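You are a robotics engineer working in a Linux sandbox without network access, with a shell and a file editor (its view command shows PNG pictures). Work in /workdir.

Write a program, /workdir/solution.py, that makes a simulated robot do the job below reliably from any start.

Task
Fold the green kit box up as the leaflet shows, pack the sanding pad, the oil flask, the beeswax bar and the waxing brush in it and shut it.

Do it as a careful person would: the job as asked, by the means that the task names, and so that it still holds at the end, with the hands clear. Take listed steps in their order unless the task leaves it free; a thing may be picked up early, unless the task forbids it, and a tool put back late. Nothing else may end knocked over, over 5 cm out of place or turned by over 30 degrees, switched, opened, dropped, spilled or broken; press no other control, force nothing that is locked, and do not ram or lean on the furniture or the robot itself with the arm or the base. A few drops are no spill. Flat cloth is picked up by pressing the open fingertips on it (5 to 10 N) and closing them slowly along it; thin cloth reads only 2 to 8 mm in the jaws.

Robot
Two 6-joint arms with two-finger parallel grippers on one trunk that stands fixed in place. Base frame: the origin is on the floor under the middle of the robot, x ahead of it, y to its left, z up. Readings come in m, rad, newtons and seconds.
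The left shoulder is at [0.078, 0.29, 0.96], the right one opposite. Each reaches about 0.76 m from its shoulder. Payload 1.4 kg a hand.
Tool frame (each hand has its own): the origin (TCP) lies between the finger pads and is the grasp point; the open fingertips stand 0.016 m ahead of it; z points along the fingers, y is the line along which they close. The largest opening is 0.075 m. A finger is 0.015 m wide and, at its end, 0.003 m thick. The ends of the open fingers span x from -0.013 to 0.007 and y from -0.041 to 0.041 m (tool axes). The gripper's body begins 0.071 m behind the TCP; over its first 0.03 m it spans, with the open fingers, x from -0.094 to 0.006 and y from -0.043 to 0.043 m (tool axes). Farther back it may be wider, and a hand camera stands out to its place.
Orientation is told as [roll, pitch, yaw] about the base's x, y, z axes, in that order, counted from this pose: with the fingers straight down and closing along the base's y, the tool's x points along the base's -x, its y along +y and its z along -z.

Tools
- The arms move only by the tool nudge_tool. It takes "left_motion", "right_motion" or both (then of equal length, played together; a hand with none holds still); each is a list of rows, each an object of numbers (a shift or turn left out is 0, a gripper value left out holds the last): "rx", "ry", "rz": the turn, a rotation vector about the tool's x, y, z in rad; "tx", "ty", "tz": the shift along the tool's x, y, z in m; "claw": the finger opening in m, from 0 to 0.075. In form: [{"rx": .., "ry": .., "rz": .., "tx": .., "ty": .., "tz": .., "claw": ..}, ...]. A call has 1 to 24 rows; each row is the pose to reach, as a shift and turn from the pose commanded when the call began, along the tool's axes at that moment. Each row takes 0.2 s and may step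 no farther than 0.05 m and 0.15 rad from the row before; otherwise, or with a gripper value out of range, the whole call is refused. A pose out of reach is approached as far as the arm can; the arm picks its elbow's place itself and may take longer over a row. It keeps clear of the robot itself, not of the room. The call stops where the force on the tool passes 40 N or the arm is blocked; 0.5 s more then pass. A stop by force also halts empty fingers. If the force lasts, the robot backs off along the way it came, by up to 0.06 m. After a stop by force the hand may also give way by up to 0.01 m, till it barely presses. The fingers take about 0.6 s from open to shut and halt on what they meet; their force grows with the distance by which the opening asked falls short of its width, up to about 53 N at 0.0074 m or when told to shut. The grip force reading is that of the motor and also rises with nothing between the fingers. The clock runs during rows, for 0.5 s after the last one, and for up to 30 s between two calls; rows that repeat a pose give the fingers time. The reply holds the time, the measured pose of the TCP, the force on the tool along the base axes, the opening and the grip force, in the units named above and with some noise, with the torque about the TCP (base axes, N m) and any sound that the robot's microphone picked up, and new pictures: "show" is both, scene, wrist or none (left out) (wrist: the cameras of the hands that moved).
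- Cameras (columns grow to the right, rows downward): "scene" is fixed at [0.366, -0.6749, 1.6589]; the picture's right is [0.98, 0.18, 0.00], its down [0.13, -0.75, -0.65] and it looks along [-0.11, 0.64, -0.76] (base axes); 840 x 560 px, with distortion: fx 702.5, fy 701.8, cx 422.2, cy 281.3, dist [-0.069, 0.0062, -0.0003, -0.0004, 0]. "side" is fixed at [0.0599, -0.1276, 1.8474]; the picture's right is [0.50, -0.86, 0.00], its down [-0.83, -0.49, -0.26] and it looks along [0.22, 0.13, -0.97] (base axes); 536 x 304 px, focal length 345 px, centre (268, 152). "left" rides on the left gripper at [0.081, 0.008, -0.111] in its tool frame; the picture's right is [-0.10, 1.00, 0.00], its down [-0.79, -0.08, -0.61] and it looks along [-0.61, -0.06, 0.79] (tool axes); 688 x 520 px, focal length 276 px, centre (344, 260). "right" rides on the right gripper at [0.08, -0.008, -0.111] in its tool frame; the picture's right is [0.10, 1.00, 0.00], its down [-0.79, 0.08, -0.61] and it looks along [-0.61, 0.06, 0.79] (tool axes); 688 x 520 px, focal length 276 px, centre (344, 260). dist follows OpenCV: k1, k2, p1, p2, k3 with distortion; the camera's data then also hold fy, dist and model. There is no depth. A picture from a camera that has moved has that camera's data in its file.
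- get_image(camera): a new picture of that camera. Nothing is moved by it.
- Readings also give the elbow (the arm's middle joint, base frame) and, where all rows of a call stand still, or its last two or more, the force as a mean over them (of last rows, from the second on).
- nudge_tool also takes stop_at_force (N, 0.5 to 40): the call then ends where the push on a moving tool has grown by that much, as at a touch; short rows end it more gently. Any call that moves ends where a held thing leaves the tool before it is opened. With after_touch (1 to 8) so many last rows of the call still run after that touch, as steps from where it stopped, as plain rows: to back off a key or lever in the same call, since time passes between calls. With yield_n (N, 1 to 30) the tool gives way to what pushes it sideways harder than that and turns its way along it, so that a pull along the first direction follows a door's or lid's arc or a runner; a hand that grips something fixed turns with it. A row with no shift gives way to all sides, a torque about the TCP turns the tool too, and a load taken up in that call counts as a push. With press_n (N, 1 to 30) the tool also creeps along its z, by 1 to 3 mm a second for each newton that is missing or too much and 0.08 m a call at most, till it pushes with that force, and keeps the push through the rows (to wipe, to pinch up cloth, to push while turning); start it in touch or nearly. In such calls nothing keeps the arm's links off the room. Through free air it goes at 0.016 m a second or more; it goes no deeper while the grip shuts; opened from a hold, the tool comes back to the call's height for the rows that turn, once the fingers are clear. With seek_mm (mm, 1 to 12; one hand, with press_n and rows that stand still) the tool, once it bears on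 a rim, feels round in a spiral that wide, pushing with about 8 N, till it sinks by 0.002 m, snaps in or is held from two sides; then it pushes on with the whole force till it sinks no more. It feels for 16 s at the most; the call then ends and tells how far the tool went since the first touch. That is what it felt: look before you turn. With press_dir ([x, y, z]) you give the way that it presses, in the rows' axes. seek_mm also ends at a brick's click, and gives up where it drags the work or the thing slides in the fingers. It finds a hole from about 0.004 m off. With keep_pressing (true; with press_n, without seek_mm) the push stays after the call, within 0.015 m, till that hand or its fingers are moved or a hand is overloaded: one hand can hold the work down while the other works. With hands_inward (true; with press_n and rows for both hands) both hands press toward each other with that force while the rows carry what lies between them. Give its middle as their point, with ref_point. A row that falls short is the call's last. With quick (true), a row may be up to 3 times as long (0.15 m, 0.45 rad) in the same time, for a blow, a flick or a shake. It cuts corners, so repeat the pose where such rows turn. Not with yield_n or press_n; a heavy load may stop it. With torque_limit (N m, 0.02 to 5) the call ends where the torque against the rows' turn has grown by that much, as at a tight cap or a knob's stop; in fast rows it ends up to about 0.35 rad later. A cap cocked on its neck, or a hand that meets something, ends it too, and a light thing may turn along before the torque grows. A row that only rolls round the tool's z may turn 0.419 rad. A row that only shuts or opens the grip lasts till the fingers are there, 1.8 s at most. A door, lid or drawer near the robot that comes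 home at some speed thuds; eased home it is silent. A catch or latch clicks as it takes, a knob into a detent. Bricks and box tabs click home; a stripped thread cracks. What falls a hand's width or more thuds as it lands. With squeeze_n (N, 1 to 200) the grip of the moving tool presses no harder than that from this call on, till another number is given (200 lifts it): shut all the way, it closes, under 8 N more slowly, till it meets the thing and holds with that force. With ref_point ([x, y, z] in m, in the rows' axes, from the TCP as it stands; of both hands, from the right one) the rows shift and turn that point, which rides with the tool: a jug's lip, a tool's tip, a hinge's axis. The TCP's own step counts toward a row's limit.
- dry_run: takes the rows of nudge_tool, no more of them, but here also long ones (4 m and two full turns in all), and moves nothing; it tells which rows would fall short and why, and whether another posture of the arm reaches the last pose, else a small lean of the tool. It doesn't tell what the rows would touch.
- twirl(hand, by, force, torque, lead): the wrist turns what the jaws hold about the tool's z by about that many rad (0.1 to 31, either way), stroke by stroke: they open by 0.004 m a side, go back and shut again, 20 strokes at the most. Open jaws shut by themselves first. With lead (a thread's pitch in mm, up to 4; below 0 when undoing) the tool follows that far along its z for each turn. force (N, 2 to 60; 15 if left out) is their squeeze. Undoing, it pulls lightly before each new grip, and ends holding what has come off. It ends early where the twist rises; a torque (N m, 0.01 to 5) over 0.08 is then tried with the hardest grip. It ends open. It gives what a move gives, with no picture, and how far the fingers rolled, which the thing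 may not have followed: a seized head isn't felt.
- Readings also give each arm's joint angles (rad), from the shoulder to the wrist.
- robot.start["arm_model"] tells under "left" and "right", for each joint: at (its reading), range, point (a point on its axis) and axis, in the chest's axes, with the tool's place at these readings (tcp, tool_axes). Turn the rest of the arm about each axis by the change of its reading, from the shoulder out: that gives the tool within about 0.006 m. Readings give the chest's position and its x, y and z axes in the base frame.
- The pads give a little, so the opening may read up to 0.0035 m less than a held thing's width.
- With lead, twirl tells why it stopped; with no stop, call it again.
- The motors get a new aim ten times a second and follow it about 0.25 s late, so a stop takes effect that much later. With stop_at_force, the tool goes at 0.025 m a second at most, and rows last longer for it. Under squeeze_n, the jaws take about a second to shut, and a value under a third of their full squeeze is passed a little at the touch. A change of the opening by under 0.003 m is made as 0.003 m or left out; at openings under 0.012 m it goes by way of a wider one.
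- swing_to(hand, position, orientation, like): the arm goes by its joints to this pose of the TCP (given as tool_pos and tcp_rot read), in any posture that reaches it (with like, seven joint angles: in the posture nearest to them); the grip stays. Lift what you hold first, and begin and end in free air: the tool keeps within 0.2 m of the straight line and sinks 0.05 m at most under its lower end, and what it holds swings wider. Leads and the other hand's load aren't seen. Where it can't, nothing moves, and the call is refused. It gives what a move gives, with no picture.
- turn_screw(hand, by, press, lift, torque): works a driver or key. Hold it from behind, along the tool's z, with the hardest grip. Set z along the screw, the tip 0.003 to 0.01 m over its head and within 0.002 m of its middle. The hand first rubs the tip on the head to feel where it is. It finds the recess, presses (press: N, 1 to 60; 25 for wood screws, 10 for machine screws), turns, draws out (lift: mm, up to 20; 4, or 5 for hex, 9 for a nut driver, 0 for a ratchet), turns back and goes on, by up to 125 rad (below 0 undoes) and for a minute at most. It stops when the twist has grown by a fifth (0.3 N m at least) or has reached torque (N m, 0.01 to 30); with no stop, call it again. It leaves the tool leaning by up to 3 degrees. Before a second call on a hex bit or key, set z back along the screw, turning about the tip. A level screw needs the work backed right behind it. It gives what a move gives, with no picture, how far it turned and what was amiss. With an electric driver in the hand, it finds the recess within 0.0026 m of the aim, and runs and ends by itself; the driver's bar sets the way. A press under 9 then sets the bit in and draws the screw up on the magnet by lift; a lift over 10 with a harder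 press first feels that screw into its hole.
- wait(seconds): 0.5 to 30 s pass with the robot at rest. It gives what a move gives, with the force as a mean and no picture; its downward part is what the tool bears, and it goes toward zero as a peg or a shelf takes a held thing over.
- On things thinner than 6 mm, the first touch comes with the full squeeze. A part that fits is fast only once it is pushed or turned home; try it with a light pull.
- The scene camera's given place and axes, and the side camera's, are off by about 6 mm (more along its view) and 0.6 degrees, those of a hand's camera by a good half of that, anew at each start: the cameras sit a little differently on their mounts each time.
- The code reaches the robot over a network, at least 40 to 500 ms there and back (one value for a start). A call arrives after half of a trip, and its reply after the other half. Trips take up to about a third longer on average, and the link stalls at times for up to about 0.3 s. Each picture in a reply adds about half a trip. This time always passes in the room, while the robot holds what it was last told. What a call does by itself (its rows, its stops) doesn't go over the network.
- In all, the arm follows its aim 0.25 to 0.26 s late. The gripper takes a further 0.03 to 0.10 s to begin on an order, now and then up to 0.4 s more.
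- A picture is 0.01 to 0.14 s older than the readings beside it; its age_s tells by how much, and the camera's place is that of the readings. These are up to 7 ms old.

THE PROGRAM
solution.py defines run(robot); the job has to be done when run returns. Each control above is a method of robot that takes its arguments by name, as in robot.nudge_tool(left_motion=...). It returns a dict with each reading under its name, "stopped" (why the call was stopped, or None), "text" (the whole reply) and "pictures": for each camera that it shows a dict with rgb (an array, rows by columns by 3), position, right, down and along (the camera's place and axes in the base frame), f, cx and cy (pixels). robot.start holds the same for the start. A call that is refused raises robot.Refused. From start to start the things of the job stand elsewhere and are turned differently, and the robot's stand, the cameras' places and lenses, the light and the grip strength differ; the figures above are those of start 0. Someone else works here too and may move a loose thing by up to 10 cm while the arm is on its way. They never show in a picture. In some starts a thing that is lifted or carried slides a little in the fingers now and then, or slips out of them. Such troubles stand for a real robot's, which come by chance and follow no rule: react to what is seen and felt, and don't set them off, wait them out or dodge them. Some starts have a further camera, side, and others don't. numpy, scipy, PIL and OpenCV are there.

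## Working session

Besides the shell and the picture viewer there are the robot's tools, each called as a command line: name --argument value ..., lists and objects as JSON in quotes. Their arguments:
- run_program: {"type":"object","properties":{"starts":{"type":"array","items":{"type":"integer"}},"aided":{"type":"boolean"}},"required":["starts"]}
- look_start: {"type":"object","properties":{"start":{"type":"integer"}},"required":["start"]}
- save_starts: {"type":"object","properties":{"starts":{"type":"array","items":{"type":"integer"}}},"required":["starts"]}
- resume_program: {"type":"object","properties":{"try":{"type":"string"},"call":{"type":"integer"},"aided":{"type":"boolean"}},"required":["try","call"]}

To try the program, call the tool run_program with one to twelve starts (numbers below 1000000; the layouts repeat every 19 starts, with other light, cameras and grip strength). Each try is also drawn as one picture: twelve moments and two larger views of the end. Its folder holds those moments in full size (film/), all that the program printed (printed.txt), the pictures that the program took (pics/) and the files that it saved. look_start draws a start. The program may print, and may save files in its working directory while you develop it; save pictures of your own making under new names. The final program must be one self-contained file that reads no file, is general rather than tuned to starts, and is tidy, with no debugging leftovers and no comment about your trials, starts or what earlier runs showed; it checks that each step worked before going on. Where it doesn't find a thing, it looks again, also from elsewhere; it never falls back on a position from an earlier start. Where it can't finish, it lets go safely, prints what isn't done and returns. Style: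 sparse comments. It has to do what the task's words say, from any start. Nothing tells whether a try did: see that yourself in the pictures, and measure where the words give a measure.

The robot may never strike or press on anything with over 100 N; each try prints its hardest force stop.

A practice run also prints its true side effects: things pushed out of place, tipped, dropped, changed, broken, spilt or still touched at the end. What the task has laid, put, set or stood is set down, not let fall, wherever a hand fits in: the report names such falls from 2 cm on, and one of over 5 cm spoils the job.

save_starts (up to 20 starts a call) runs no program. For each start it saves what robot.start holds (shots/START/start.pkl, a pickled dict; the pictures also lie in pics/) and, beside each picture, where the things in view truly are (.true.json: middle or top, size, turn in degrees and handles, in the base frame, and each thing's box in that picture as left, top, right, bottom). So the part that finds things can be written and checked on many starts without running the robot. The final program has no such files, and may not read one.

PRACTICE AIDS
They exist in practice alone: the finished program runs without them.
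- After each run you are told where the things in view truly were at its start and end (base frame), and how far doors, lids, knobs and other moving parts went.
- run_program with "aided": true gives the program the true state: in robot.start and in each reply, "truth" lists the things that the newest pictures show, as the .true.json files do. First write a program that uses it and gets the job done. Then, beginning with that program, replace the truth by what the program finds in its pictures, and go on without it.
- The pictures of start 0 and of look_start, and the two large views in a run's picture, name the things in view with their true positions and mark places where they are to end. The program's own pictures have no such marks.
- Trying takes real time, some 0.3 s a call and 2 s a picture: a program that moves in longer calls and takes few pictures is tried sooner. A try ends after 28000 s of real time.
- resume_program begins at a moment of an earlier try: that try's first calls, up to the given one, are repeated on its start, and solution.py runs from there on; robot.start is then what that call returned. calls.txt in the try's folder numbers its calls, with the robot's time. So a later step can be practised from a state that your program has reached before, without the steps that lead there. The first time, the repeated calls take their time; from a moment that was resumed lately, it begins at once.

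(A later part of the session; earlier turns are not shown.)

```bash
cd /workdir; sed -n 1,250p src/fold.py
```

```text
# ---------------------------------------------------------------- folding
PROP_PARITY = 0
CREASE = 1.2  # N m that a metre of crease resists with


def total_of(rig, names):
    return sum(rig.box.angles[name] for name in names)


def ears_of(name):
    return [ear for ear in NAMES if PANELS[ear].parent == name and ear.endswith('ear')]


def resistance(name, angle, rest):
    """The moment of a crease that is bent on from where it rests. A side's ears come down on the flat walls and must bend too."""
    return CREASE * PANELS[name].width * (np.clip((angle - rest) / (12 + 0.9 * rest), 0, 1) + name.endswith('side') * np.interp(angle, (130, 145), (0, 1)))


def hand_axes(F, tilt, lean, roll):
    """Pointing at a panel that lies flat in F, tilted over its crease and leaning along it; at roll 0 the jaws close across it."""
    return F[:3, :3] @ turn(EY, -tilt) @ turn(EX, -lean) @ turn(EZ, roll) @ tool(-EZ, x=EY)


def finger_points(claw, side):
    sides = (1, -1) if side == 0 else (side,)
    return np.vstack([(EDGES + [0, claw / 2, 0]) * [1, s, 1] for s in sides])


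def against(box, name, R, along, overlap, side=0, back=0.0, flank=True):
    """The pose in which a finger of the shut hand (side 0: both) touches a panel's outer face, its tip that far from the free edge,
    and the place on the panel where it touches. With flank, a panel that has not come upright yet is met by the finger's flank on its edge.
    """
    F, panel = box.frames[name], PANELS[name]
    out, normal = F[:3, 0], F[:3, 2]
    edge = apply(F, (panel.length, along, -CARD / 2))
    if flank and normal[2] > 0:
        tip, away = edge - EZ * min(overlap, edge[2] - TABLE - 0.001), np.cross(F[:3, 1], EZ)
    else:
        tip, away = edge - overlap * out, -normal
    T = at_point(R, tip, (0.002, 0, TIP_Z))
    p = (apply(T, finger_points(0, side)) - edge) @ F[:3, :3]
    depth = p[:, 2] / -(away @ normal)
    reach = p[:, 0] + depth * (away @ out)
    on = (reach < 0.001) & (p[:, 1] + along > panel.low[1]) & (p[:, 1] + along < panel.high[1])
    first = np.argmax(np.where(on, depth, -1 - reach))
    return shifted(T, away * (back + depth[first])), (panel.length + reach[first], along + p[first, 1])


def pushing(box, name, T, load):
    """A step that pushes a panel on; while that lies low, also toward its crease so that its edge stays on the finger."""
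    F = box.frames[name]
    return Step(T, 0.0, -F[:3, 0] * np.interp(F[2, 2], (0.3, 0.8), (0.5, 6.0)) * (load > 0), box=box, normal=F[:3, 2], load=load)


def hold_steps(box, option, force=16.0):
    name, spot, heading, lean, roll = option
    R = turn(EZ, heading) @ turn(EY, lean) @ turn(EZ, roll) @ DOWN
    own = (0.007 if R[2, 0] < 0 else -0.003, 0, TIP_Z)
    return [Step(at_point(R, apply(box.frames[name], (*spot, 0)) + EZ * CARD / 2, own), 0.0, -force * EZ, own)]


def hold_options(hand, box, holds):
    options = []
    for rank, (name, spot) in enumerate(holds):
        way = BASES[hand] - apply(box.frames[name], (*spot, 0))
        home = deg(np.arctan2(way[1], way[0]))
        options += [(0.4 * rank + (swing / 60) ** 2 + ((lean - 38) / 16) ** 2 + (roll % 180 != 0) * 0.3, (name, spot, round(home + swing), lean, roll))
                    for swing, lean, roll in product(range(-80, 81, 20), (15, 28, 38, 46), range(0, 360, 45))]
    return options


def approach(rig, hand, pose_of, claw):
    """Travels to a pose close to the work, looks from there, and makes up for what that shows."""
    rig.travel(hand, pose_of(), claw)
    for shift, cameras in ((0.002, [hand]), (0.001, ['scene', 'side']), (0.008, ['scene', 'side', hand])):
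        rig.sight.loosen(shift)
        if rig.look(*cameras):
            return rig.follow(hand, [Step(pose_of())], limit=3)
    raise Setback('the box is not where it was')


def take_hold(rig, hand, hold):
    def step(tipped=False):
        rig.sight.tipped = tipped
        return hold_steps(rig.box, hold)[0]

    approach(rig, hand, lambda: shifted(step().T, 0.012 * EZ), 0.0)
    above, last = step().T, step(hold[0] == 'lid')
    down = [Step(T) for T in line(shifted(above, 0.006 * EZ), last.T, 0.007)]
    rig.ease(hand, down + [Step(last.T, 0.0, last.push * part, last.point) for part in (0.2, 0.5, 0.8, 1, 1)])
    rig.holder, rig.holding, rig.held = hand, last, hold[:2]


def let_go(rig, rise=1):
    hand, step, tipped = rig.holder, rig.holding, rig.sight.tipped
    rig.holder, rig.sight.tipped = None, False
    if hand:
        rig.send({hand: [Step(step.T, 0.0, step.push * part, step.point) for part in (0.6, 0.3, 0)]})
        rig.withdraw(hand, 0.03 + 0.025 * (tipped or not rise), rise=rise)


def swept_card(boxes):
    """Points on the edges of the panels that move from box to box, as spheres that may be passed more closely than an arm."""
    pts = [np.zeros((0, 3))]
    for a, b in zip(boxes, boxes[1:]):
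        change = {name: b.angles[name] - angle for name, angle in a.angles.items()}
        moving = [any(abs(change[link]) > 3 for link in lineage(name)) for name in NAMES]
        for t in np.linspace(0, 1, int(sum(map(abs, change.values())) / 8) + 2):
            frames = list(a.folded({name: a.angles[name] + t * by for name, by in change.items()}).frames.values())
            pts += [apply(frames[i], EDGE_AT[EDGE_PANEL == i][::2]) for i in np.flatnonzero(moving)]
    pts = np.vstack(pts)
    return np.c_[pts, np.full(len(pts), -0.005)]


def alone(rig, what, options, steps_of):
    """Chooses which hand does a job and how, and parks the other one."""
    plans = {hand: rig.choose(hand, options, steps_of, rig.swept(other(hand), [Step(home_pose(other(hand)))])) for hand in HANDS}
    hand = rig.worker = min(HANDS, key=lambda hand: plans[hand][1])
    if plans[hand][0] is None:
        raise Setback(f'no way to {what}')
    rig.planned(hand, what, plans[hand][0], plans[hand][1], steps_of)
    rig.park(other(hand))
    return hand, plans[hand][0]


def assign(rig, what, options, steps_of, holds=()):
    """Chooses which hand does a job and how, and has the other one hold the box down at one of these places. Each new try varies the choice."""
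    options = [(dislike + rig.tries * rig.dice.random(), option) for dislike, option in options]
    if not holds:
        return alone(rig, what, options, steps_of)
    rig.sight.tipped = holds[0][0] == 'lid'
    box, plans = rig.box, []
    if rig.holder and rig.held in holds:
        hand = other(rig.holder)
        option, cost = rig.choose(hand, options, steps_of, rig.spheres(rig.holder))
        if option is not None and gaps_between(rig.spheres(rig.holder)[0], swept_card([step.box for step in steps_of(option)])).min() > 0.012:
            plans.append((cost - 3, hand, option, None))
    for hand in HANDS:
        option, cost = rig.choose(hand, options, steps_of, None, min([HOPELESS] + [plan[0] for plan in plans]))
        if option is None:
            continue
        helper, card = other(hand), swept_card([step.box for step in steps_of(option)])
        real, told = rig.swept(hand, steps_of(option))
        hold, _ = rig.choose(helper, hold_options(helper, box, holds), lambda o: hold_steps(box, o), (np.vstack([real, card]), told), 400)
        if hold is None:
            continue
        steps = hold_steps(box, hold)
        option, cost = rig.choose(hand, options, steps_of, rig.swept(helper, steps))
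        if option is not None:
            plans.append((cost + rig.cost(helper, steps, (card, told[-1:])) + 0.4 * holds.index(hold[:2]), hand, option, hold))
    if not plans:
        raise Trouble(f'no way to {what}')
    cost, hand, option, hold = min(plans, key=lambda plan: plan[0])
    if hold:
        rig.sight.tipped = bool(rig.holder) and rig.held[0] == 'lid'
        let_go(rig)
        if gaps_between(rig.spheres(hand)[0], rig.swept(other(hand), hold_steps(box, hold))[0]).min() < 0.08:
            rig.travel(hand, home_pose(hand))
        take_hold(rig, other(hand), hold)
    rig.worker = hand
    rig.planned(hand, what, (option, hold), cost, lambda _: steps_of(option))
    return hand, option


def peel(rig, names, places, holds):
    """Lifts a low panel's edge: one fingertip rests on the card inside the crease, the other pinches the edge up."""
    length = sum(PANELS[name].length for name in names)
    rest = sum(rig.box.angles[name] for name in names)

    def grip(option, angle, inside=min(0.016, 0.069 - length), pin=None):
        along, lean, roll, _ = option
        H = rig.box.crease(names[0])
        span = np.array([inside + length * np.cos(rad(angle)) + 0.005 * (angle == 0), length * np.sin(rad(angle))])
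        R = hand_axes(H, deg(np.arctan2(span[1], span[0])) - 3, lean, roll)
        width = min(OPEN, np.linalg.norm(span))
        own = np.array([0.007 if R[2, 0] < -0.02 else -0.003, np.sign(-R[:, 1] @ H[:3, 0]) * width / 2, TIP_Z])
        pin = apply(H, (-inside, along, CARD / 2)) if pin is None else pin
        point = own * [1, np.interp(angle, (0, 6), (0.3, 1)), 1] + R[2] * span[1]
        push = -EZ * np.interp(angle, (25, 45), (14, 11.5)) - H[:3, 0] * np.interp(angle, (0, 50), (6, 4.8))
        return Step(at_point(R, pin, own), width, push, point, rig.box.folded({name: (rest + angle) / len(names) for name in names})), own

    options = [(i * 0.2 + (lean / 15) ** 2 + ((50 - top) / 12) ** 2, (along, lean, roll, top))
               for (i, along), lean, roll, top in product(enumerate(places), (0, 8, -8, 15, -15, 22, -22, 29, -29, 38, -38), (0, 180), (50, 43, 36, 29))]
    hand, option = assign(rig, 'lift the ' + names[-1], options, lambda o: [grip(o, angle)[0] for angle in (0, o[-1])], holds)
    arm, top = rig.arms[hand], option[-1]
    approach(rig, hand, lambda: shifted(grip(option, 0)[0].T, (0.012 + length * np.sin(rad(rest))) * EZ), grip(option, 0)[0].claw)
    start, own = grip(option, 0)
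    rig.follow(hand, [Step(shifted(start.T, z * EZ)) for z in (0.005, 0.003)], limit=3)
    rig.send({hand: [Step(start.T, None, -down * EZ, start.point) for down in (2, 5.5, 10, 14)] + [start]}, rest=1)
    rig.trace(hand, start)
    light = (8, 11)[rig.tries % 2]
    for more, share in ((0, 1), (6, 0.85), (13, 0.7)):  # friction may stall the jaws short of the edge
        rig.send({hand: [Step(start.T, 0.0, start.push * [1, 1, share], start.point)]}, squeeze_n=light + more)
        rig.trace(hand, start)
        if arm.width < start.claw - 0.0062:
            break
    pin = apply(arm.pose, own * [1, arm.width / start.claw, 1])
    pin[2] = TABLE + CARD
    inside = max(0.0, arm.width - length + 0.002)
    for angles in np.array_split(np.linspace(0, top, top // 3)[1:], 2):
        steps = [grip(option, angle, inside, pin)[0] for angle in angles]
        through = rig.send({hand: [Step(step.T, None, step.push, step.point) for step in steps]}, may_stop=True, squeeze_n=light)
        rig.trace(hand, steps[-1])
        if not through or arm.width < length - 0.012:
            break
    last = steps[-1]
    rig.send({hand: [Step(last.T, OPEN, -8 * EZ, own)] * 2}, squeeze_n=200)
    rig.ease(hand, [Step(last.T, None, -4 * EZ, own), Step(last.T), Step(shifted(last.T, 0.015 * EZ))])
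    rig.sight.expect({names[-1]: kept_angle(rest + angles[-1] - 4)}, 6)


def overhang(R, F):
    """How far the shut fingers' flank that faces the crease hangs over."""
    p = finger_points(0, 0) @ R.T
    low, high = p[p[:, 2] < p[:, 2].min() + 0.005], p[p[:, 2] < p[:, 2].min() + 0.025]
    return deg(np.arctan2((low @ F[:3, 0]).min() - (high @ F[:3, 0]).min(), 0.02))


def fold_over(rig, name, top, places, holds):
    """Pushes a raised panel over with the shut fingers, then lets it spring back to what it keeps."""
    panel = PANELS[name]
    rig.sight.tipped = holds[0][0] == 'lid'
    H, rest = rig.box.crease(name), rig.box.angles[name]
    deep = 0.3 * panel.length
    first = min(deep, panel.length * np.sin(rad(rest)) - 0.001)

    def push(option, angle, back=0.0):
        along, tilt, lean, roll = option
        now = rig.box.folded({name: angle})
        overlap = np.interp(angle, (55, 90), (first, deep))
        T, (out, _) = against(now, name, hand_axes(H, tilt, lean, roll), along, overlap, back=back)
        return pushing(now, name, T, (back <= 0) * resistance(name, angle + 1, rest) / max(out, panel.length - overlap))

    def press(angle, share=1.0):
        step = push(option, angle)
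        return Step(step.T, 0.0, share * step.load * step.normal, box=step.box)

    hang = {pose: overhang(hand_axes(H, *pose), H) for pose in product((-25, -15, -5, 5, 15, 25), (0, 15, -15, 30, -30, 42, -42), range(0, 360, 45))}
    options = [(i * 0.2 + (max(0, h + 5) / 12) ** 2 + (pose[0] / 30) ** 2 + (pose[1] / 30) ** 2 + (pose[2] % 90 != 0) * 0.3, (along, *pose))
               for i, along in enumerate(places) for pose, h in hang.items() if h < 45]
    hand, option = assign(rig, 'fold the ' + name, options, lambda o: [push(o, rest, 0.011), push(o, 80), push(o, top)], holds)
    approach(rig, hand, lambda: shifted(push(option, rest, 0.011).T, 0.008 * EZ), 0.0)
    rig.follow(hand, [Step(push(option, rest, back).T) for back in (0.01, 0.008, 0.003)], limit=3)
    angles, free = np.linspace(rest, top, int((top - rest) / 9) + 2), rig.arms[hand].bias
    rig.follow(hand, [push(option, angle) for angle in angles[angles < 85]], patience=3)
    rig.arms[hand].bias = free
    rig.follow(hand, [press(angle, 0.85) for angle in np.r_[angles[angles >= 85], top]], 8, patience=2)
    kept = kept_angle(min(top, 150) if ears_of(name) else top)
```

```bash
cd /workdir; cat src/place.py; awk '/457 look right/,/=> 476/' runs/057_start136/log.txt | cut -c1-190;  awk '/510 look right/,/=> 548/' runs/057_start136/log.txt | cut -c1-190
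```

```text
# ---------------------------------------------------------------- laying the blank straight
def rim(box, names=NAMES):
    """Points along the cut edges, as spheres just over the table."""
    pts = np.vstack([apply(box.frames[name], EDGE_AT[EDGE_PANEL == NAMES.index(name)]) for name in names])
    return np.c_[pts[:, :2], np.full(len(pts), TABLE + 0.009), np.zeros(len(pts))]


def slid(start, goal, share):
    middle = frame(p=(0, -0.06, 0))
    return between(start @ middle, goal @ middle, share) @ inv(middle)


def best_place(rig, shyness=4):
    """How awkward the best pose of the box is for the arms, of those clear of the things around, and that pose; None if it lies well enough."""
    start, own = rig.box.pose, rig.box.moved(np.eye(4))
    edge, wall = rig.edge, rig.leaflet[0, 3]
    facing, tray = np.sign(start[0, 0]), rig.box.angles['front wall'] > 45
    ends = ((['flap'], 0.05), (['left wing', 'right wing'], 0.025)) if tray else ((['inner wall'], 0.04),)
    parts = [(rim(own, names)[::3], room) for names, room in ends]
    whole = rim(own)[::2]
    near, far, least, behind, ahead = (0.375, 0.40, 0.125, 0.115 if rig.items else 0.097, 0.18) if tray else (0.395, 0.42, 0.06, 0.085, 0.145)

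    def at(pose, spheres):
        return np.c_[apply(pose, spheres[:, :3])[:, :2], spheres[:, 2:]]

    def awkward(pose):
        x, y = pose[0, 3], pose[1, 3] * facing
        return ((deg(np.arcsin(pose[1, 0])) / 5) ** 2 + (max(0, near - x, x - far) / 0.016) ** 2 + (max(0, y - 0.15) / 0.04) ** 2 + max(0, least - y) / 0.012
                + (max(0, edge + behind - x) / 0.008) ** 2 + (max(0, x + ahead - wall) / 0.008) ** 2)

    def clearances(spheres):
        return np.array([gaps_to_block(spheres, F, ITEMS[name].low, ITEMS[name].high).min() for name, F in rig.items.items() if name != rig.wanted])

    def crowded(pose):
        cost = sum(shyness * (max(0, 1 - rig.item_gaps(at(pose, pts)).min() / room)) ** 2 for pts, room in parts)
        count = int(np.linalg.norm(at(pose, whole) - at(start, whole), axis=1).max() / 0.012) + 1
        path = np.vstack([at(slid(start, pose, t), whole) for t in np.arange(1, count + 1) / count])
        beyond = max(0, path[:, 1].max() - rig.span[1], path[:, 0].max() - max(wall - 0.01, at(start, whole)[:, 0].max()))
        bumps = np.maximum(0, np.minimum(0.008, clearances(at(start, whole))) - clearances(path))
        return cost + (beyond / 0.01) ** 2 + ((bumps / 0.004) ** 2).sum()

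    poses = [frame(turn(EZ, 90 - 90 * facing + yaw), (x, start[1, 3] + dy, TABLE))
             for yaw, x, dy in product((0, 4, -4, 8, -8, 13, -13), np.arange(0.34, 0.47, 0.0125), np.arange(-0.105, 0.11, 0.015))]
    best, pick = awkward(start) + crowded(start) - 2.5, None
    for dislike, pose in sorted(((awkward(pose) + 5 * np.linalg.norm(pose[:3, 3] - start[:3, 3]), pose) for pose in poses), key=lambda pair: pair[0]):
        if dislike >= best:
            break
        best, pick = min((best, pick), (dislike + crowded(pose), pose), key=lambda pair: pair[0])
    return best, pick


def slide(rig, goal):
    """Takes a standing wall between the jaws and draws the box over the table by it."""
    def held(option, share, claw=0.0, lift=0.0):
        name, along, lean, flip = option
        now = rig.box.moved(slid(rig.box.pose, goal, share))
        F = now.frames[name]
        R = tool(F[:3, :3] @ turn(EZ, lean) @ -EX, y=flip * F[:3, 2])
        return Step(shifted(at_point(R, apply(F, (0.028, along, 0.0035 * (name == 'front wall'))), (0.002, 0, TIP_Z)), lift * EZ), claw, box=now)

    walls = [name for name in ('front wall', *SIDES) if rig.box.angles[name] > 65]
    options = [((along / 0.04) ** 2 + (lean / 22) ** 2, (name, along, lean, flip))
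               for name, along, lean, flip in product(walls, (0, 0.035, -0.035), (0, 15, -15, 28, -28), (1, -1))]
    hand, option = assign(rig, 'shift the box', options, lambda o: [held(o, share, 0.032, lift) for share in (0, 1) for lift in (0, 0.03)])
    approach(rig, hand, lambda: held(option, 0, lift=0.04).T, 0.032)
    rig.follow(hand, [held(option, 0, 0.032, lift) for lift in (0.015, 0)], limit=2)
    rig.send({hand: [held(option, 0, claw) for claw in (0.022, 0.014, 0.007, 0)]}, rest=1, squeeze_n=200)
    count = len(line(held(option, 0).T, held(option, 1).T, 0.008, 0.03))
    rig.send({hand: [held(option, share, lift=0.004) for share in np.linspace(0, 1, count + 1)]})
    rig.follow(hand, [held(option, 1)], limit=2)
    rig.trace(hand, held(option, 1))
    rig.ease(hand, [held(option, 1, 0.032, lift) for lift in (0, 0, 0, 0.012, 0.03, 0.055)], rows=6)
    rig.sight.x[Sight.BOX:Sight.BOX + 3] = goal[0, 3], goal[1, 3], np.arctan2(goal[1, 0], goal[0, 0])


def square_up(rig, shyness=4):
    for rig.tries in range(2):
        _, goal = best_place(rig, shyness)
        if goal is None:
            return
        say('GOAL', goal[:2, 3] * 1000, deg(np.arctan2(goal[1, 0], goal[0, 0])).round(), rig.status())
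        let_go(rig)
        try:
            slide(rig, goal)
        except Setback as why:
            say('SETBACK', why)
            rig.clear()
        rig.sight.loosen(0.01)
        if not rig.look('scene', rig.worker):
            seek_box(rig)
        if rig.box.angles['front wall'] < 65:
            inspect(rig, [any_angle(name, 100, 50) for name in SIDES if rig.box.angles[name] > 50])
  457 look right 0.94 [-0.7 -0.5  0.2] pose [-10.1  -4.3] 0.2 
   458 r  err [-1.8 -7.8 -2.6] load [-0.2  1.   2. ] w 66/-1 g 0 fw=90 wt=85 iw=94 ls=90 lfe=90 lbe=80 rs=89 rfe=90 rbe=84 | 0.441 0.143 -180
   459 r  err [ 3.8 -0.7  3.1] load [-0.4  0.7  1.8] w 66/-1 g 0 fw=90 wt=85 iw=94 ls=90 lfe=90 lbe=80 rs=89 rfe=90 rbe=84 | 0.441 0.143 -180
   460 r  err [-0.9 -1.1 -2.2] load [-0.6  0.5  2.2] w 66/-1 g 0 fw=90 wt=85 iw=94 ls=90 lfe=90 lbe=80 rs=89 rfe=90 rbe=84 | 0.441 0.143 -180
   461 r  err [-4.9 -3.9 -5.7] load [ -6.2   0.6 -10.6] w 66/66 g 1 fw=90 wt=85 iw=94 ls=90 lfe=90 lbe=80 rs=89 rfe=90 rbe=84 | 0.441 0.143 -180
   462 r  err [-2.1 -3.  -5.1] load [ -6.6   0.6 -11.9] w 51/66 g 10 fw=90 wt=85 iw=94 ls=90 lfe=90 lbe=80 rs=89 rfe=90 rbe=84 | 0.441 0.143 -180
   463 r lw:27 err [-0.6 -0.4 -4.1] load [-6.1 -0.5 -9.8] w 47/52 g 6 fw=90 wt=85 iw=94 ls=90 lw=27 lfe=90 lbe=80 rs=89 rfe=90 rbe=84 | 0.441 0.143 -180
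  STOPPED stopped in row 7 (right hand): the arm was blocked (hand on something outside); the commanded pose is now the measured one
  STOP call 464 right rows 7 q [ 20.5  45.1 115.5 -27.   -2.6 106.5] last [ 21.6  48.3 118.4 -13.6  -4.5 103.6]
   465 r lw:50 err [ 1.8  1.1 -2.8] load [1.9 1.  0.4] w 17/50 g 0 fw=90 wt=85 iw=94 ls=90 lw=18 lfe=90 lbe=80 rs=89 rfe=90 rbe=84 | 0.443 0.143 180
  STOPPED stopped in row 3 (right hand): the arm was blocked (hand on something outside); the commanded pose is now the measured one
  STOP call 466 right rows 3 q [ 19.9  44.5 115.5 -28.8  -2.1 106.5] last [ 19.8  47.9 117.5 -17.   -1.3 104.9]
SETBACK stopped in row 3 (right hand): the arm was blocked (hand on something outside); the commanded pose is now the measured one
  SWING left None
  SWING right None
=> 476 fw=90 wt=85 iw=94 ls=90 lw=18 lfe=90 lbe=80 rs=89 rfe=90 rbe=84 | 0.444 0.143 180 || m 21 v0 pose [-10.9  -6.3] -0.6  
  510 look right 0.91 [ 0.8  0.1 -0.3] pose [-10.2  -5. ] 0.1 
   511 r  err [ 1.6 -1.4 -3.1] load [-0.8 -0.2  2.4] w 66/-1 g 0 fw=90 wt=84 iw=95 ls=90 lw=18 lfe=90 lbe=80 rs=89 rw=4 rfe=90 rbe=84 | 0.447 0.144 -178
   512 r  err [-0.3  0.2 -0.2] load [-0.8 -0.3  2.4] w 66/-1 g 0 fw=90 wt=84 iw=95 ls=90 lw=18 lfe=90 lbe=80 rs=89 rw=4 rfe=90 rbe=84 | 0.447 0.144 -178
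   513 r  err [-1.6 -0.9 -1.1] load [-0.6 -0.3  2.7] w 66/-1 g 0 fw=90 wt=84 iw=95 ls=90 lw=18 lfe=90 lbe=80 rs=89 rw=4 rfe=90 rbe=84 | 0.447 0.144 -178
   514 r  err [-1.6 -1.8 -1.7] load [  4.7   0.3 -11.1] w 66/66 g 2 fw=90 wt=84 iw=95 ls=90 lw=18 lfe=90 lbe=80 rs=89 rw=4 rfe=90 rbe=84 | 0.447 0.143 -178
   515 r  err [-1.3 -2.9 -1.2] load [  4.7   0.5 -11.5] w 48/66 g 5 fw=90 wt=84 iw=95 ls=90 lw=18 lfe=90 lbe=80 rs=89 rw=5 rfe=90 rbe=84 | 0.447 0.144 -177
   516 r rw:32 err [ 0.7  0.1 -2.7] load [  3.8   0.2 -10.5] w 45/49 g 6 fw=90 wt=84 iw=95 ls=90 lw=18 lfe=90 lbe=80 rs=89 rw=30 rfe=90 rbe=84 | 0.447 0.144 -177
  STOPPED stopped in row 7 (right hand): the force on the tool passed its limit at 40 N (the readings are from after the stop); the commanded pose is now the measured one
  STOP call 517 right rows 7 q [ 26.1  71.2  50.7  88.5 -32.5 -66.9] last [ 25.3  76.2  46.8  83.9 -30.  -71.1]
   518 r rw:55 err [ 7.5 -1.5 -4.5] load [-0.1  0.2  1. ] w 11/48 g 0 fw=90 wt=84 iw=95 ls=90 lw=18 lfe=90 lbe=80 rs=89 rw=17 rfe=90 rbe=83 | 0.449 0.148 -174
  STOPPED stopped in row 2 (right hand): the force on the tool passed its limit at 45 N (the readings are from after the stop); the commanded pose is now the measured one
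  STOP call 519 right rows 2 q [ 26.8  70.6  50.5  88.3 -31.9 -63.1] last [ 27.   76.3  47.6  87.9 -30.4 -69.8]
SETBACK stopped in row 2 (right hand): the force on the tool passed its limit at 45 N (the readings are from after the stop); the commanded pose is now the measured one
  SWING left None
  SWING right None
  SWING left None
  SWING right None
=> 548 fw=90 wt=84 iw=95 ls=90 lw=18 lfe=90 lbe=80 rs=89 rw=10 rfe=90 rbe=83 | 0.454 0.162 -167 || m 23 v2 pose [-11.7  -3.3] -0.5  
```

```bash
cd /workdir; sed -n 250,464p src/fold.py | sed -n '/^def roll_front/,/^def raise_back/p'; cat src/p4.py; for s in 134 140 141 142; do echo == $s; awk '/MARK frontears/,/MARK tray/' runs/057_start$s/log.txt | grep -v "^   [0-9]" | grep -v "look\|holder\|SWING\|STOP call" | cut -c1-150; done
```

```text
def roll_front(rig, holds):
    """Bends the inner wall into a hook, pushes the front wall up by it, and rolls it over the ears.

    Where the hook is bent already, the other finger may push the wall up instead.
    """
    box, rig.clicks = rig.box, 0
    H = box.crease('front wall')
    wall, hook = box.angles['front wall'], box.angles['wall top'] + box.angles['inner wall']
    propped = hook > 58 and wall > 8 and (wall < 35 or rig.tries % 2 == PROP_PARITY)
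    upright = 88 if propped else wall
    rest = upright + hook
    first = min(0.012, apply(box.frames['inner wall'], (0.052, 0, -CARD / 2))[2] - TABLE - 0.001)
    # the front wall's angle, the wall top's and the inner wall's, and the share of their strength that wall and hook resist with
    path = np.array([(upright, box.angles['wall top'], box.angles['inner wall'], 0.9 * propped, 0)] + [row for row in (
        (10, 16, 24, 0.9, 0.9), (8, 27, 41, 0.7, 1), (25, 26.5, 39.5, 1, 0.95), (86, 26.5, 39.5, 1, 0.85),
        (87, 30, 70, 0.9, 1.2), (88, 45, 95, 0.9, 1.3), (90, 90, 90, 0.9, 1)) if sum(row[:3]) > rest + 10 and row[0] > upright - 5])

    def state(total):
        row = [np.interp(total, path[:, :3].sum(1), column) for column in path.T]
        return rig.box.folded(dict(zip(FRONT, row))), np.array(row[3:])

    def push(option, total, back=0.0):
        along, tilt, lean, roll, steep, _ = option
        now, shares = state(total)
        R = hand_axes(H, np.interp(total, (40, 70, 90, 145, 185, 225, 270), (tilt, 0, 0, -steep, -steep, -8, 8)), lean, roll)
        side = np.sign(-R[:, 1] @ H[:3, 0])
        T, (out, _) = against(now, 'inner wall', R, along, np.interp(total, (40, 80, 145, 185), (first, 0.018, 0.018, 0.012)), side, back, flank=total < 90)
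        claw = np.interp(total, (105, 140), (0, 0.058))
        if total > 145:
            claw = min(0.058, trailing_gap(now, T, side) + np.interp(total, (175, 200), (0.005, 0)) * (not propped))
        touch = apply(now.frames['inner wall'], (out, along, 0))
        levers = np.array([np.cross(-H[:3, 1], touch - apply(now.frames[name], (x, along, 0))) for name, x in (('front wall', 0), ('wall top', 0.0035))])
        force = np.linalg.lstsq(np.vstack([levers, 0.004 * np.eye(3)]), np.r_[shares * CREASE * 0.18, 0, 0, 0], rcond=None)[0]
        force = force * np.interp(total, (200, 250), (1, 0)) - np.interp(total, (200, 235, 270), (0, 5, 3)) * EZ
        force -= now.frames['front wall'][:3, 0] * max(0, np.interp(total, (60, 90), (6.5, 0)) + force @ now.frames['front wall'][:3, 0]) * (total < 90)
        return Step(T @ frame(p=(0, -side * claw / 2, 0)), claw, force * (back <= 0), (0, side * claw / 2, TIP_Z), now)

    def trailing_gap(now, T, side):
        F = now.frames['front wall']
        p = (apply(T, finger_points(0, -side)) - F[:3, 3]) @ F[:3, :3]
        way = -side * T[:3, 1] @ F[:3, :3]
        gap = (p[:, 2] + CARD / 2) / -way[2]
        reach = p[:, 0] + gap * way[0]
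        return max(0.0, gap[reach < max(0.0545, reach.min() + 0.001)].max())

    def prop(option, angle, back=0.0, claw=OPEN):
        along, _, lean, roll, steep, _ = option
        now = rig.box.folded({'front wall': angle})
        R = hand_axes(H, -steep - np.interp(angle, (50, 85), (0, 1)) * np.interp(hook, (62, 90), (14, 0)), lean, roll)
        side = np.sign(R[:, 1] @ H[:3, 0])
        T, _ = against(now, 'front wall', R, along, np.interp(angle, (60, 88), (0.016, 0.011)), side, back)
        step = pushing(now, 'front wall', T @ frame(p=(0, -side * claw / 2, 0)), (back <= 0) * resistance('front wall', angle + 1, wall) / 0.05)
        step.claw, step.point = claw, (0, side * claw / 2, TIP_Z)
        return step

    def before(option, back):
        return prop(option, wall, back) if propped else push(option, rest, back)

    def steps_of(option):
        rolling = ([prop(option, 90)] if propped else []) + [push(option, total) for total in (80, 144, 180, 220, 266) if total > rest]
        return [before(option, 0.015)] + rolling + [astride(rig, (option[-1], option[3]), 0.01, 0.012, 20)]

    options = [(((0.055 - along) / 0.02) ** 2 + ((tilt + 15) / 12) ** 2 + (lean / 18) ** 2 + ((28 - steep) / 8) ** 2 + (22 - heel) / 2,
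                (along * np.cos(rad(roll)), tilt, lean, roll, steep, heel))
               for along, tilt, lean, roll, steep, heel in product((0.055, 0.04, 0.025), (-15, -5, 5, 15), (0, 12, -12, 24, -24), (0, 180), (28, 20), (22, 19))]
    hand, option = assign(rig, 'fold the front wall', options, steps_of, holds)
    approach(rig, hand, lambda: shifted(before(option, 0.015).T, 0.008 * EZ), before(option, 0).claw)
    rig.follow(hand, [Step(before(option, back).T) for back in (0.014, 0.012, 0.006)], limit=3)
    start, free = max(rest, 186 * propped), rig.arms[hand].bias
    if propped:
        rig.follow(hand, [prop(option, angle) for angle in np.linspace(wall, 90, int(abs(90 - wall) / 9) + 2)], limit=9, patience=2)
        rig.follow(hand, [prop(option, 90, claw=claw) for claw in np.linspace(OPEN, push(option, start).claw, 4)[1:]], limit=9)
        rig.arms[hand].bias = free
    totals = np.linspace(start, 270, int((270 - start) / 9) + 2)
    rig.follow(hand, [push(option, total) for total in totals[totals < 210]], limit=6, patience=2)
    # The card now slides between the jaws, which the robot takes for a slip.
    rig.follow(hand, [push(option, total) for total in totals[totals >= 210]], limit=6, patience=2, may_stop=True)
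    rig.send({hand: [Step(push(option, 270).T, 0.0)]}, rest=4, may_stop=True, squeeze_n=40)
    rig.trace(hand, push(option, 270))
    rig.mark('rolled')
    if not 0.005 < rig.arms[hand].width < 0.02:
        raise Setback('the front wall has not come between the jaws')
    seat_tabs(rig, hand, (option[-1], option[3]))


def seat_tabs(rig, hand, option):
    """Presses the wall's top down with the heel of the hand while the jaws pinch the tabs into their slots."""
    arm = rig.arms[hand]

    def pressing(claw, down, rise=0.0):
        return astride(rig, option, apply(inv(rig.box.crease('front wall')), tip_of(arm.pose))[2] + rise, claw, down)

    rig.ease(hand, [Step(arm.pose, 0.022)], rows=3, squeeze_n=200)
    rig.send({hand: [Step(T) for T in line(arm.goal, astride(rig, option, 0.02, 0).T, 0.01, 0.06)]}, rest=1)
    rig.follow(hand, [astride(rig, option, 0.018, 0.016), astride(rig, option, 0.016, 0.012)], limit=4)
    for downs in ((6, 13, 19, 24), (18, 27), (18, 30)):
        for down in downs:
            rig.send({hand: [pressing(0.012, down)]}, rest=1)
            rig.trace(hand, pressing(0.012, down))
        rig.send({hand: [pressing(0.0, down)]}, rest=2)
        rig.trace(hand, pressing(0.0, 24))
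        rig.send({hand: [pressing(0.016, down)]}, rest=2)
        rig.trace(hand, pressing(0.016, 24))
        if rig.clicks > 1:
            break
    rig.ease(hand, [pressing(0.03, down) for down in (24, 16, 8, 0)] + [pressing(0.03, 0, 0.01)])
    rig.sight.expect(LOCKED, 1 if rig.clicks > 1 else 4)
    rig.withdraw(hand, 0.05)


def raise_back(rig, holds):
PROP_PARITY = 1
_trace = DevRig.trace
def trace2(self, h, s):
    _trace(self, h, s)
    if self.abort and s.box and s.box.angles['left back ear'] < 30 and self.abort < sum(s.box.angles[k] for k in FRONT) < 269:
        self.abort = 0; raise Setback('SABOTAGE')
DevRig.trace = trace2; DevRig.abort = 0
def play(g):
    stages(g,'cal','frontears')
    g.abort = {1: 200, 3: 245}.get(int(abs(g.robot.start['left_tool_pos'][0]) * 1e4 + 0.5) % 5, 0)
    say('ABORT AT', g.abort)
    stages(g,'tray','shut')
== 134
MARK frontears 268 t 440.8 wt=4 iw=16 ls=84 lfe=83 lbe=-6 rs=79 rfe=86 rbe=-3 | 0.406 0.069 179
ABORT AT 200
l fold the front wall (((0.055), -15, 0, 0, 28, 22), ('base', (0, -0.03), -115, 38, 90)) cost 1.5 reach 0.0 {'box': -6}
SETBACK SABOTAGE
=> 315 fw=51 wt=8 iw=47 ls=82 lfe=83 lbe=-6 rs=81 rfe=86 rbe=-3 | 0.407 0.070 179 || m 6 v1 pose [0.2 6.7] 0.5 wt:26/8 iw:29/47 
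l fold the front wall (((0.055), -15, 0, 0, 28, 22), ('base', (0, -0.03), -115, 38, 90)) cost 2.2 reach 0.0 {'box': -6}
  STOPPED stopped in row 1 (left hand): the held thing left the tool; the commanded pose is now the measured one
  STOPPED stopped in row 1 (left hand): the held thing left the tool; the commanded pose is now the measured one
  STOPPED stopped in row 1 (left hand): the held thing left the tool; the commanded pose is now the measured one
  STOPPED stopped in row 1 (left hand): the held thing left the tool; the commanded pose is now the measured one
  STOPPED stopped in row 4 (left hand): the held thing left the tool; the commanded pose is now the measured one
  STOPPED stopped in row 1 (left hand): the held thing left the tool; the commanded pose is now the measured one
  STOPPED stopped in row 1 (left hand): the held thing left the tool; the commanded pose is now the measured one
  STOPPED stopped in row 1 (left hand): the held thing left the tool; the commanded pose is now the measured one
MARK rolled 361 t 571.7 fw=91 wt=57 iw=122 ls=88 lfe=90 lbe=-6 rs=88 rfe=90 rbe=-3 | 0.406 0.069 179
  STOPPED stopped in row 1 (left hand): the held thing left the tool; the commanded pose is now the measured one
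  STOPPED stopped in row 1 (left hand): the held thing left the tool; the commanded pose is now the measured one
  SOUND ['heard: click, click']
MARK tray 377 t 594.0 fw=90 wt=87 iw=92 ls=89 lfe=90 lbe=-6 rs=89 rfe=90 rbe=-3 | 0.406 0.068 179
== 140
MARK frontears 301 t 509.4 wt=6 iw=19 ls=84 lfe=85 lbe=-4 rs=79 rfe=86 rbe=-6 | 0.412 0.214 180
ABORT AT 245
l fold the front wall (((0.055), -15, 0, 0, 28, 22), ('base', (0, -0.05), -86, 38, 180)) cost 3.2 reach 0.0 {'box': -6}
  STOPPED stopped in row 1 (left hand): the held thing left the tool; the commanded pose is now the measured one
  STOPPED stopped in row 2 (left hand): the held thing left the tool; the commanded pose is now the measured one
  STOPPED stopped in row 1 (left hand): the held thing left the tool; the commanded pose is now the measured one
  STOPPED stopped in row 1 (left hand): the held thing left the tool; the commanded pose is now the measured one
SETBACK SABOTAGE
=> 363 fw=51 wt=17 iw=73 ls=84 lfe=85 lbe=-3 rs=81 rfe=86 rbe=-6 | 0.412 0.214 180 || m 8 v1 pose [-16.2   0.8] -0.2 wt:26/17 iw:64/73 
l fold the front wall (((0.055), -15, 0, 0, 28, 19), ('base', (0, -0.05), -86, 38, 180)) cost 4.0 reach 0.0 {'box': -2}
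  STOPPED stopped in row 1 (left hand): the held thing left the tool; the commanded pose is now the measured one
  STOPPED stopped in row 1 (left hand): the held thing left the tool; the commanded pose is now the measured one
MARK rolled 400 t 650.3 fw=91 wt=57 iw=122 ls=88 lfe=90 lbe=-3 rs=88 rfe=90 rbe=-6 | 0.412 0.214 180
  STOPPED stopped in row 1 (left hand): the held thing left the tool; the commanded pose is now the measured one
  STOPPED stopped in row 2 (left hand): the held thing left the tool; the commanded pose is now the measured one
  SOUND ['heard: click, click']
MARK tray 416 t 671.5 fw=90 wt=87 iw=93 ls=89 lfe=90 lbe=-3 rs=89 rfe=90 rbe=-6 | 0.412 0.214 -180
== 141
MARK frontears 365 t 666.0 wt=9 iw=10 ls=84 lfe=84 lbe=-7 rs=83 rfe=84 rbe=-10 | 0.405 0.215 179
ABORT AT 245
l fold the front wall (((0.055), -15, 0, 0, 28, 22), ('base', (0, -0.05), -87, 38, 180)) cost 2.5 reach 0.0 {'box': -6}
  STOPPED stopped in row 1 (left hand): the held thing left the tool; the commanded pose is now the measured one
SETBACK SABOTAGE
=> 423 fw=51 wt=27 iw=63 ls=85 lfe=84 lbe=-7 rs=83 rfe=84 rbe=-10 | 0.405 0.215 180 || m 12 v2 pose [ 0.8 -2.4] -0.4 wt:7/27 iw:86/63 
l fold the front wall (((0.055), -15, 0, 0, 28, 19), ('base', (0, -0.05), -87, 38, 180)) cost 3.1 reach 0.0 {'box': -2}
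  STOPPED stopped in row 1 (left hand): the held thing left the tool; the commanded pose is now the measured one
  STOPPED stopped in row 1 (left hand): the held thing left the tool; the commanded pose is now the measured one
MARK rolled 460 t 819.1 fw=91 wt=57 iw=122 ls=88 lfe=90 lbe=-7 rs=88 rfe=90 rbe=-10 | 0.405 0.215 180
  STOPPED stopped in row 1 (left hand): the held thing left the tool; the commanded pose is now the measured one
  SOUND ['heard: click, click']
MARK tray 474 t 838.8 fw=90 wt=89 iw=90 ls=89 lfe=90 lbe=-7 rs=89 rfe=90 rbe=-10 | 0.406 0.215 180
== 142
MARK frontears 258 t 411.8 iw=24 ls=85 lfe=81 lbe=-8 rs=79 rfe=83 rbe=-7 | 0.397 0.054 -175
ABORT AT 0
l fold the front wall (((0.055), -15, 0, 0, 28, 22), ('base', (0, -0.03), -136, 38, 135)) cost 1.4 reach 0.0 {'box': -6}
MARK rolled 307 t 466.2 fw=56 wt=10 iw=110 ls=90 lfe=88 lbe=-8 rs=90 rfe=88 rbe=-7 | 0.399 0.056 -176
  STOPPED stopped in row 2 (left hand): the force on the tool passed its limit at 40 N (the readings are from after the stop); the commanded pose is n
SETBACK stopped in row 2 (left hand): the force on the tool passed its limit at 40 N (the readings are from after the stop); the commanded pose is now
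=> 328 fw=30 iw=67 ls=85 lfe=81 lbe=-8 rs=80 rfe=83 rbe=-7 | 0.398 0.055 -175 || m 6 v1 pose [-5.9 -2.9] -0.3 wt:26/0 iw:40/67 
l fold the front wall (((0.055), -15, 0, 0, 28, 22), ('base', (0, -0.03), -136, 38, 135)) cost 2.0 reach 0.0 {'box': -6}
MARK rolled 366 t 543.7 fw=91 wt=57 iw=122 ls=88 lfe=90 lbe=-8 rs=88 rfe=90 rbe=-7 | 0.399 0.056 -175
  SOUND ['heard: click, click']
MARK tray 378 t 558.7 fw=90 wt=89 iw=91 ls=89 lfe=90 lbe=-8 rs=89 rfe=90 rbe=-7 | 0.399 0.056 -175
```

```bash
cd /workdir; python3 - <<'E'
import glob,re,collections
g=collections.defaultdict(list); fin=collections.Counter()
for f in sorted(glob.glob('runs/05[0-7]_*/log.txt')):
    name=None;last=None
    for l in open(f):
        m=re.match(r'[lr] carry (\w+ \w+)( aside)? \((-?\d+)',l)
        if m: name=(m[1],int(m[3])%180)
        m=re.match(r'  grip (\d+)',l)
        if m: g[name].append(int(m[1]))
        if ' see ' in l: last=l
        if l.startswith('MARK packed'): 
            n=sum(w in last for w in('pad','flask','bar','brush')); fin[n]+=1
            if n<4: print(f[5:17],last.strip()[:100])
for k,v in g.items(): print(k,sorted(collections.Counter(v).items()))
print(fin)
E
grep -n "Item(" src/items.py; sed -n 1,40p src/items.py
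```

```text
057_start137 806 see l pad [0. 1.] -1 flask [-0.  1.] 2 brush [-0. -0.] -2
('waxing brush', 0) [(27, 47), (28, 18), (30, 1)]
('beeswax bar', 0) [(33, 41), (34, 26), (35, 2), (43, 1)]
('sanding pad', 0) [(38, 54), (39, 5), (40, 5)]
('oil flask', 0) [(35, 50), (36, 17), (37, 4), (38, 1), (45, 1), (49, 1)]
('sanding pad', 90) [(64, 2)]
('waxing brush', 90) [(67, 2)]
Counter({4: 47, 3: 1})
15:        self.looks, self.middle, self.toppled = looks, middle, toppled and Item(size, toppled, middle=middle)
19:ITEMS = {'sanding pad': Item((66, 40, 18), [('blue', block(-33, 33, 20, 0, 18))], [('blue', block(-33, 33, 9, 0, 40))]),
20:         'oil flask': Item((71, 36, 19), [('black', block(23, 35, 6, 5, 14)), ('brown', block(-34.5, 20, 16.5, 5, 15)), ('white', block(-27.5, 12, 11, 19, 19))],
22:         'beeswax bar': Item((60, 34, 18), [('yellow', block(-30, 30, 17, 0, 18))]),
23:         'waxing brush': Item((68, 28, 19), [('red', block(-34, 34, 14, 9, 19))], [('red', block(-34, 34, 5.5, 0, 28))])}


# ---------------------------------------------------------------- the things to pack
def block(x0, x1, half, z0, z1):
    return np.array(list(product((x0, x1), (-half, half), (z0, z1)))) / 1000


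class Item:
    """Its frame lies under its middle, x along it. Its looks are coloured blocks, drawn one over the other; the last one is sought first."""

    def __init__(self, size, looks, toppled=None, middle=0.0):
        self.length, self.width, self.height = np.array(size) / 1000
        self.high = np.array([self.length / 2, self.width / 2, self.height])
        self.low = self.high * [-1, -1, 0]
        self.looks, self.middle, self.toppled = looks, middle, toppled and Item(size, toppled, middle=middle)
        self.reversed = frame(turn(EZ, 180), 2 * middle * EX)


ITEMS = {'sanding pad': Item((66, 40, 18), [('blue', block(-33, 33, 20, 0, 18))], [('blue', block(-33, 33, 9, 0, 40))]),
         'oil flask': Item((71, 36, 19), [('black', block(23, 35, 6, 5, 14)), ('brown', block(-34.5, 20, 16.5, 5, 15)), ('white', block(-27.5, 12, 11, 19, 19))],
                           [('black', block(23, 35, 6, 5, 14)), ('amber', block(-34.5, 20, 16.5, 5, 17))], -0.006),
         'beeswax bar': Item((60, 34, 18), [('yellow', block(-30, 30, 17, 0, 18))]),
         'waxing brush': Item((68, 28, 19), [('red', block(-34, 34, 14, 9, 19))], [('red', block(-34, 34, 5.5, 0, 28))])}


def ramp(x, a, b):
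    return np.clip((x - a) / (b - a), 0, 1)


def colours(picture):
    """How well each pixel matches each colour, judged against the table's wood."""
    red, green, blue = np.log(picture.rgb + 8).transpose(2, 0, 1)
    u, v, light = red - green - 0.14, blue - green + 0.12, green - 5.07
    wood = (np.hypot(u, v) < 0.12) & (light > -0.5)
    if wood.sum() > 2000:
        u, v, light = (x - np.median(x[wood]) for x in (u, v, light))
    yellow, glossy = (ramp(-v, *limits) * ramp(np.abs(u - 0.05), 0.32, 0.22) for limits in ((0.22, 0.42), (0.09, 0.17)))
    return {'blue': ramp(v, 0.26, 0.42) * ramp(-u, 0.18, 0.3),
            'yellow': glossy * cv2.dilate(cv2.blur(yellow, (3, 3)), np.ones((45, 45))),
            'red': ramp(u, 0.24, 0.44),
```

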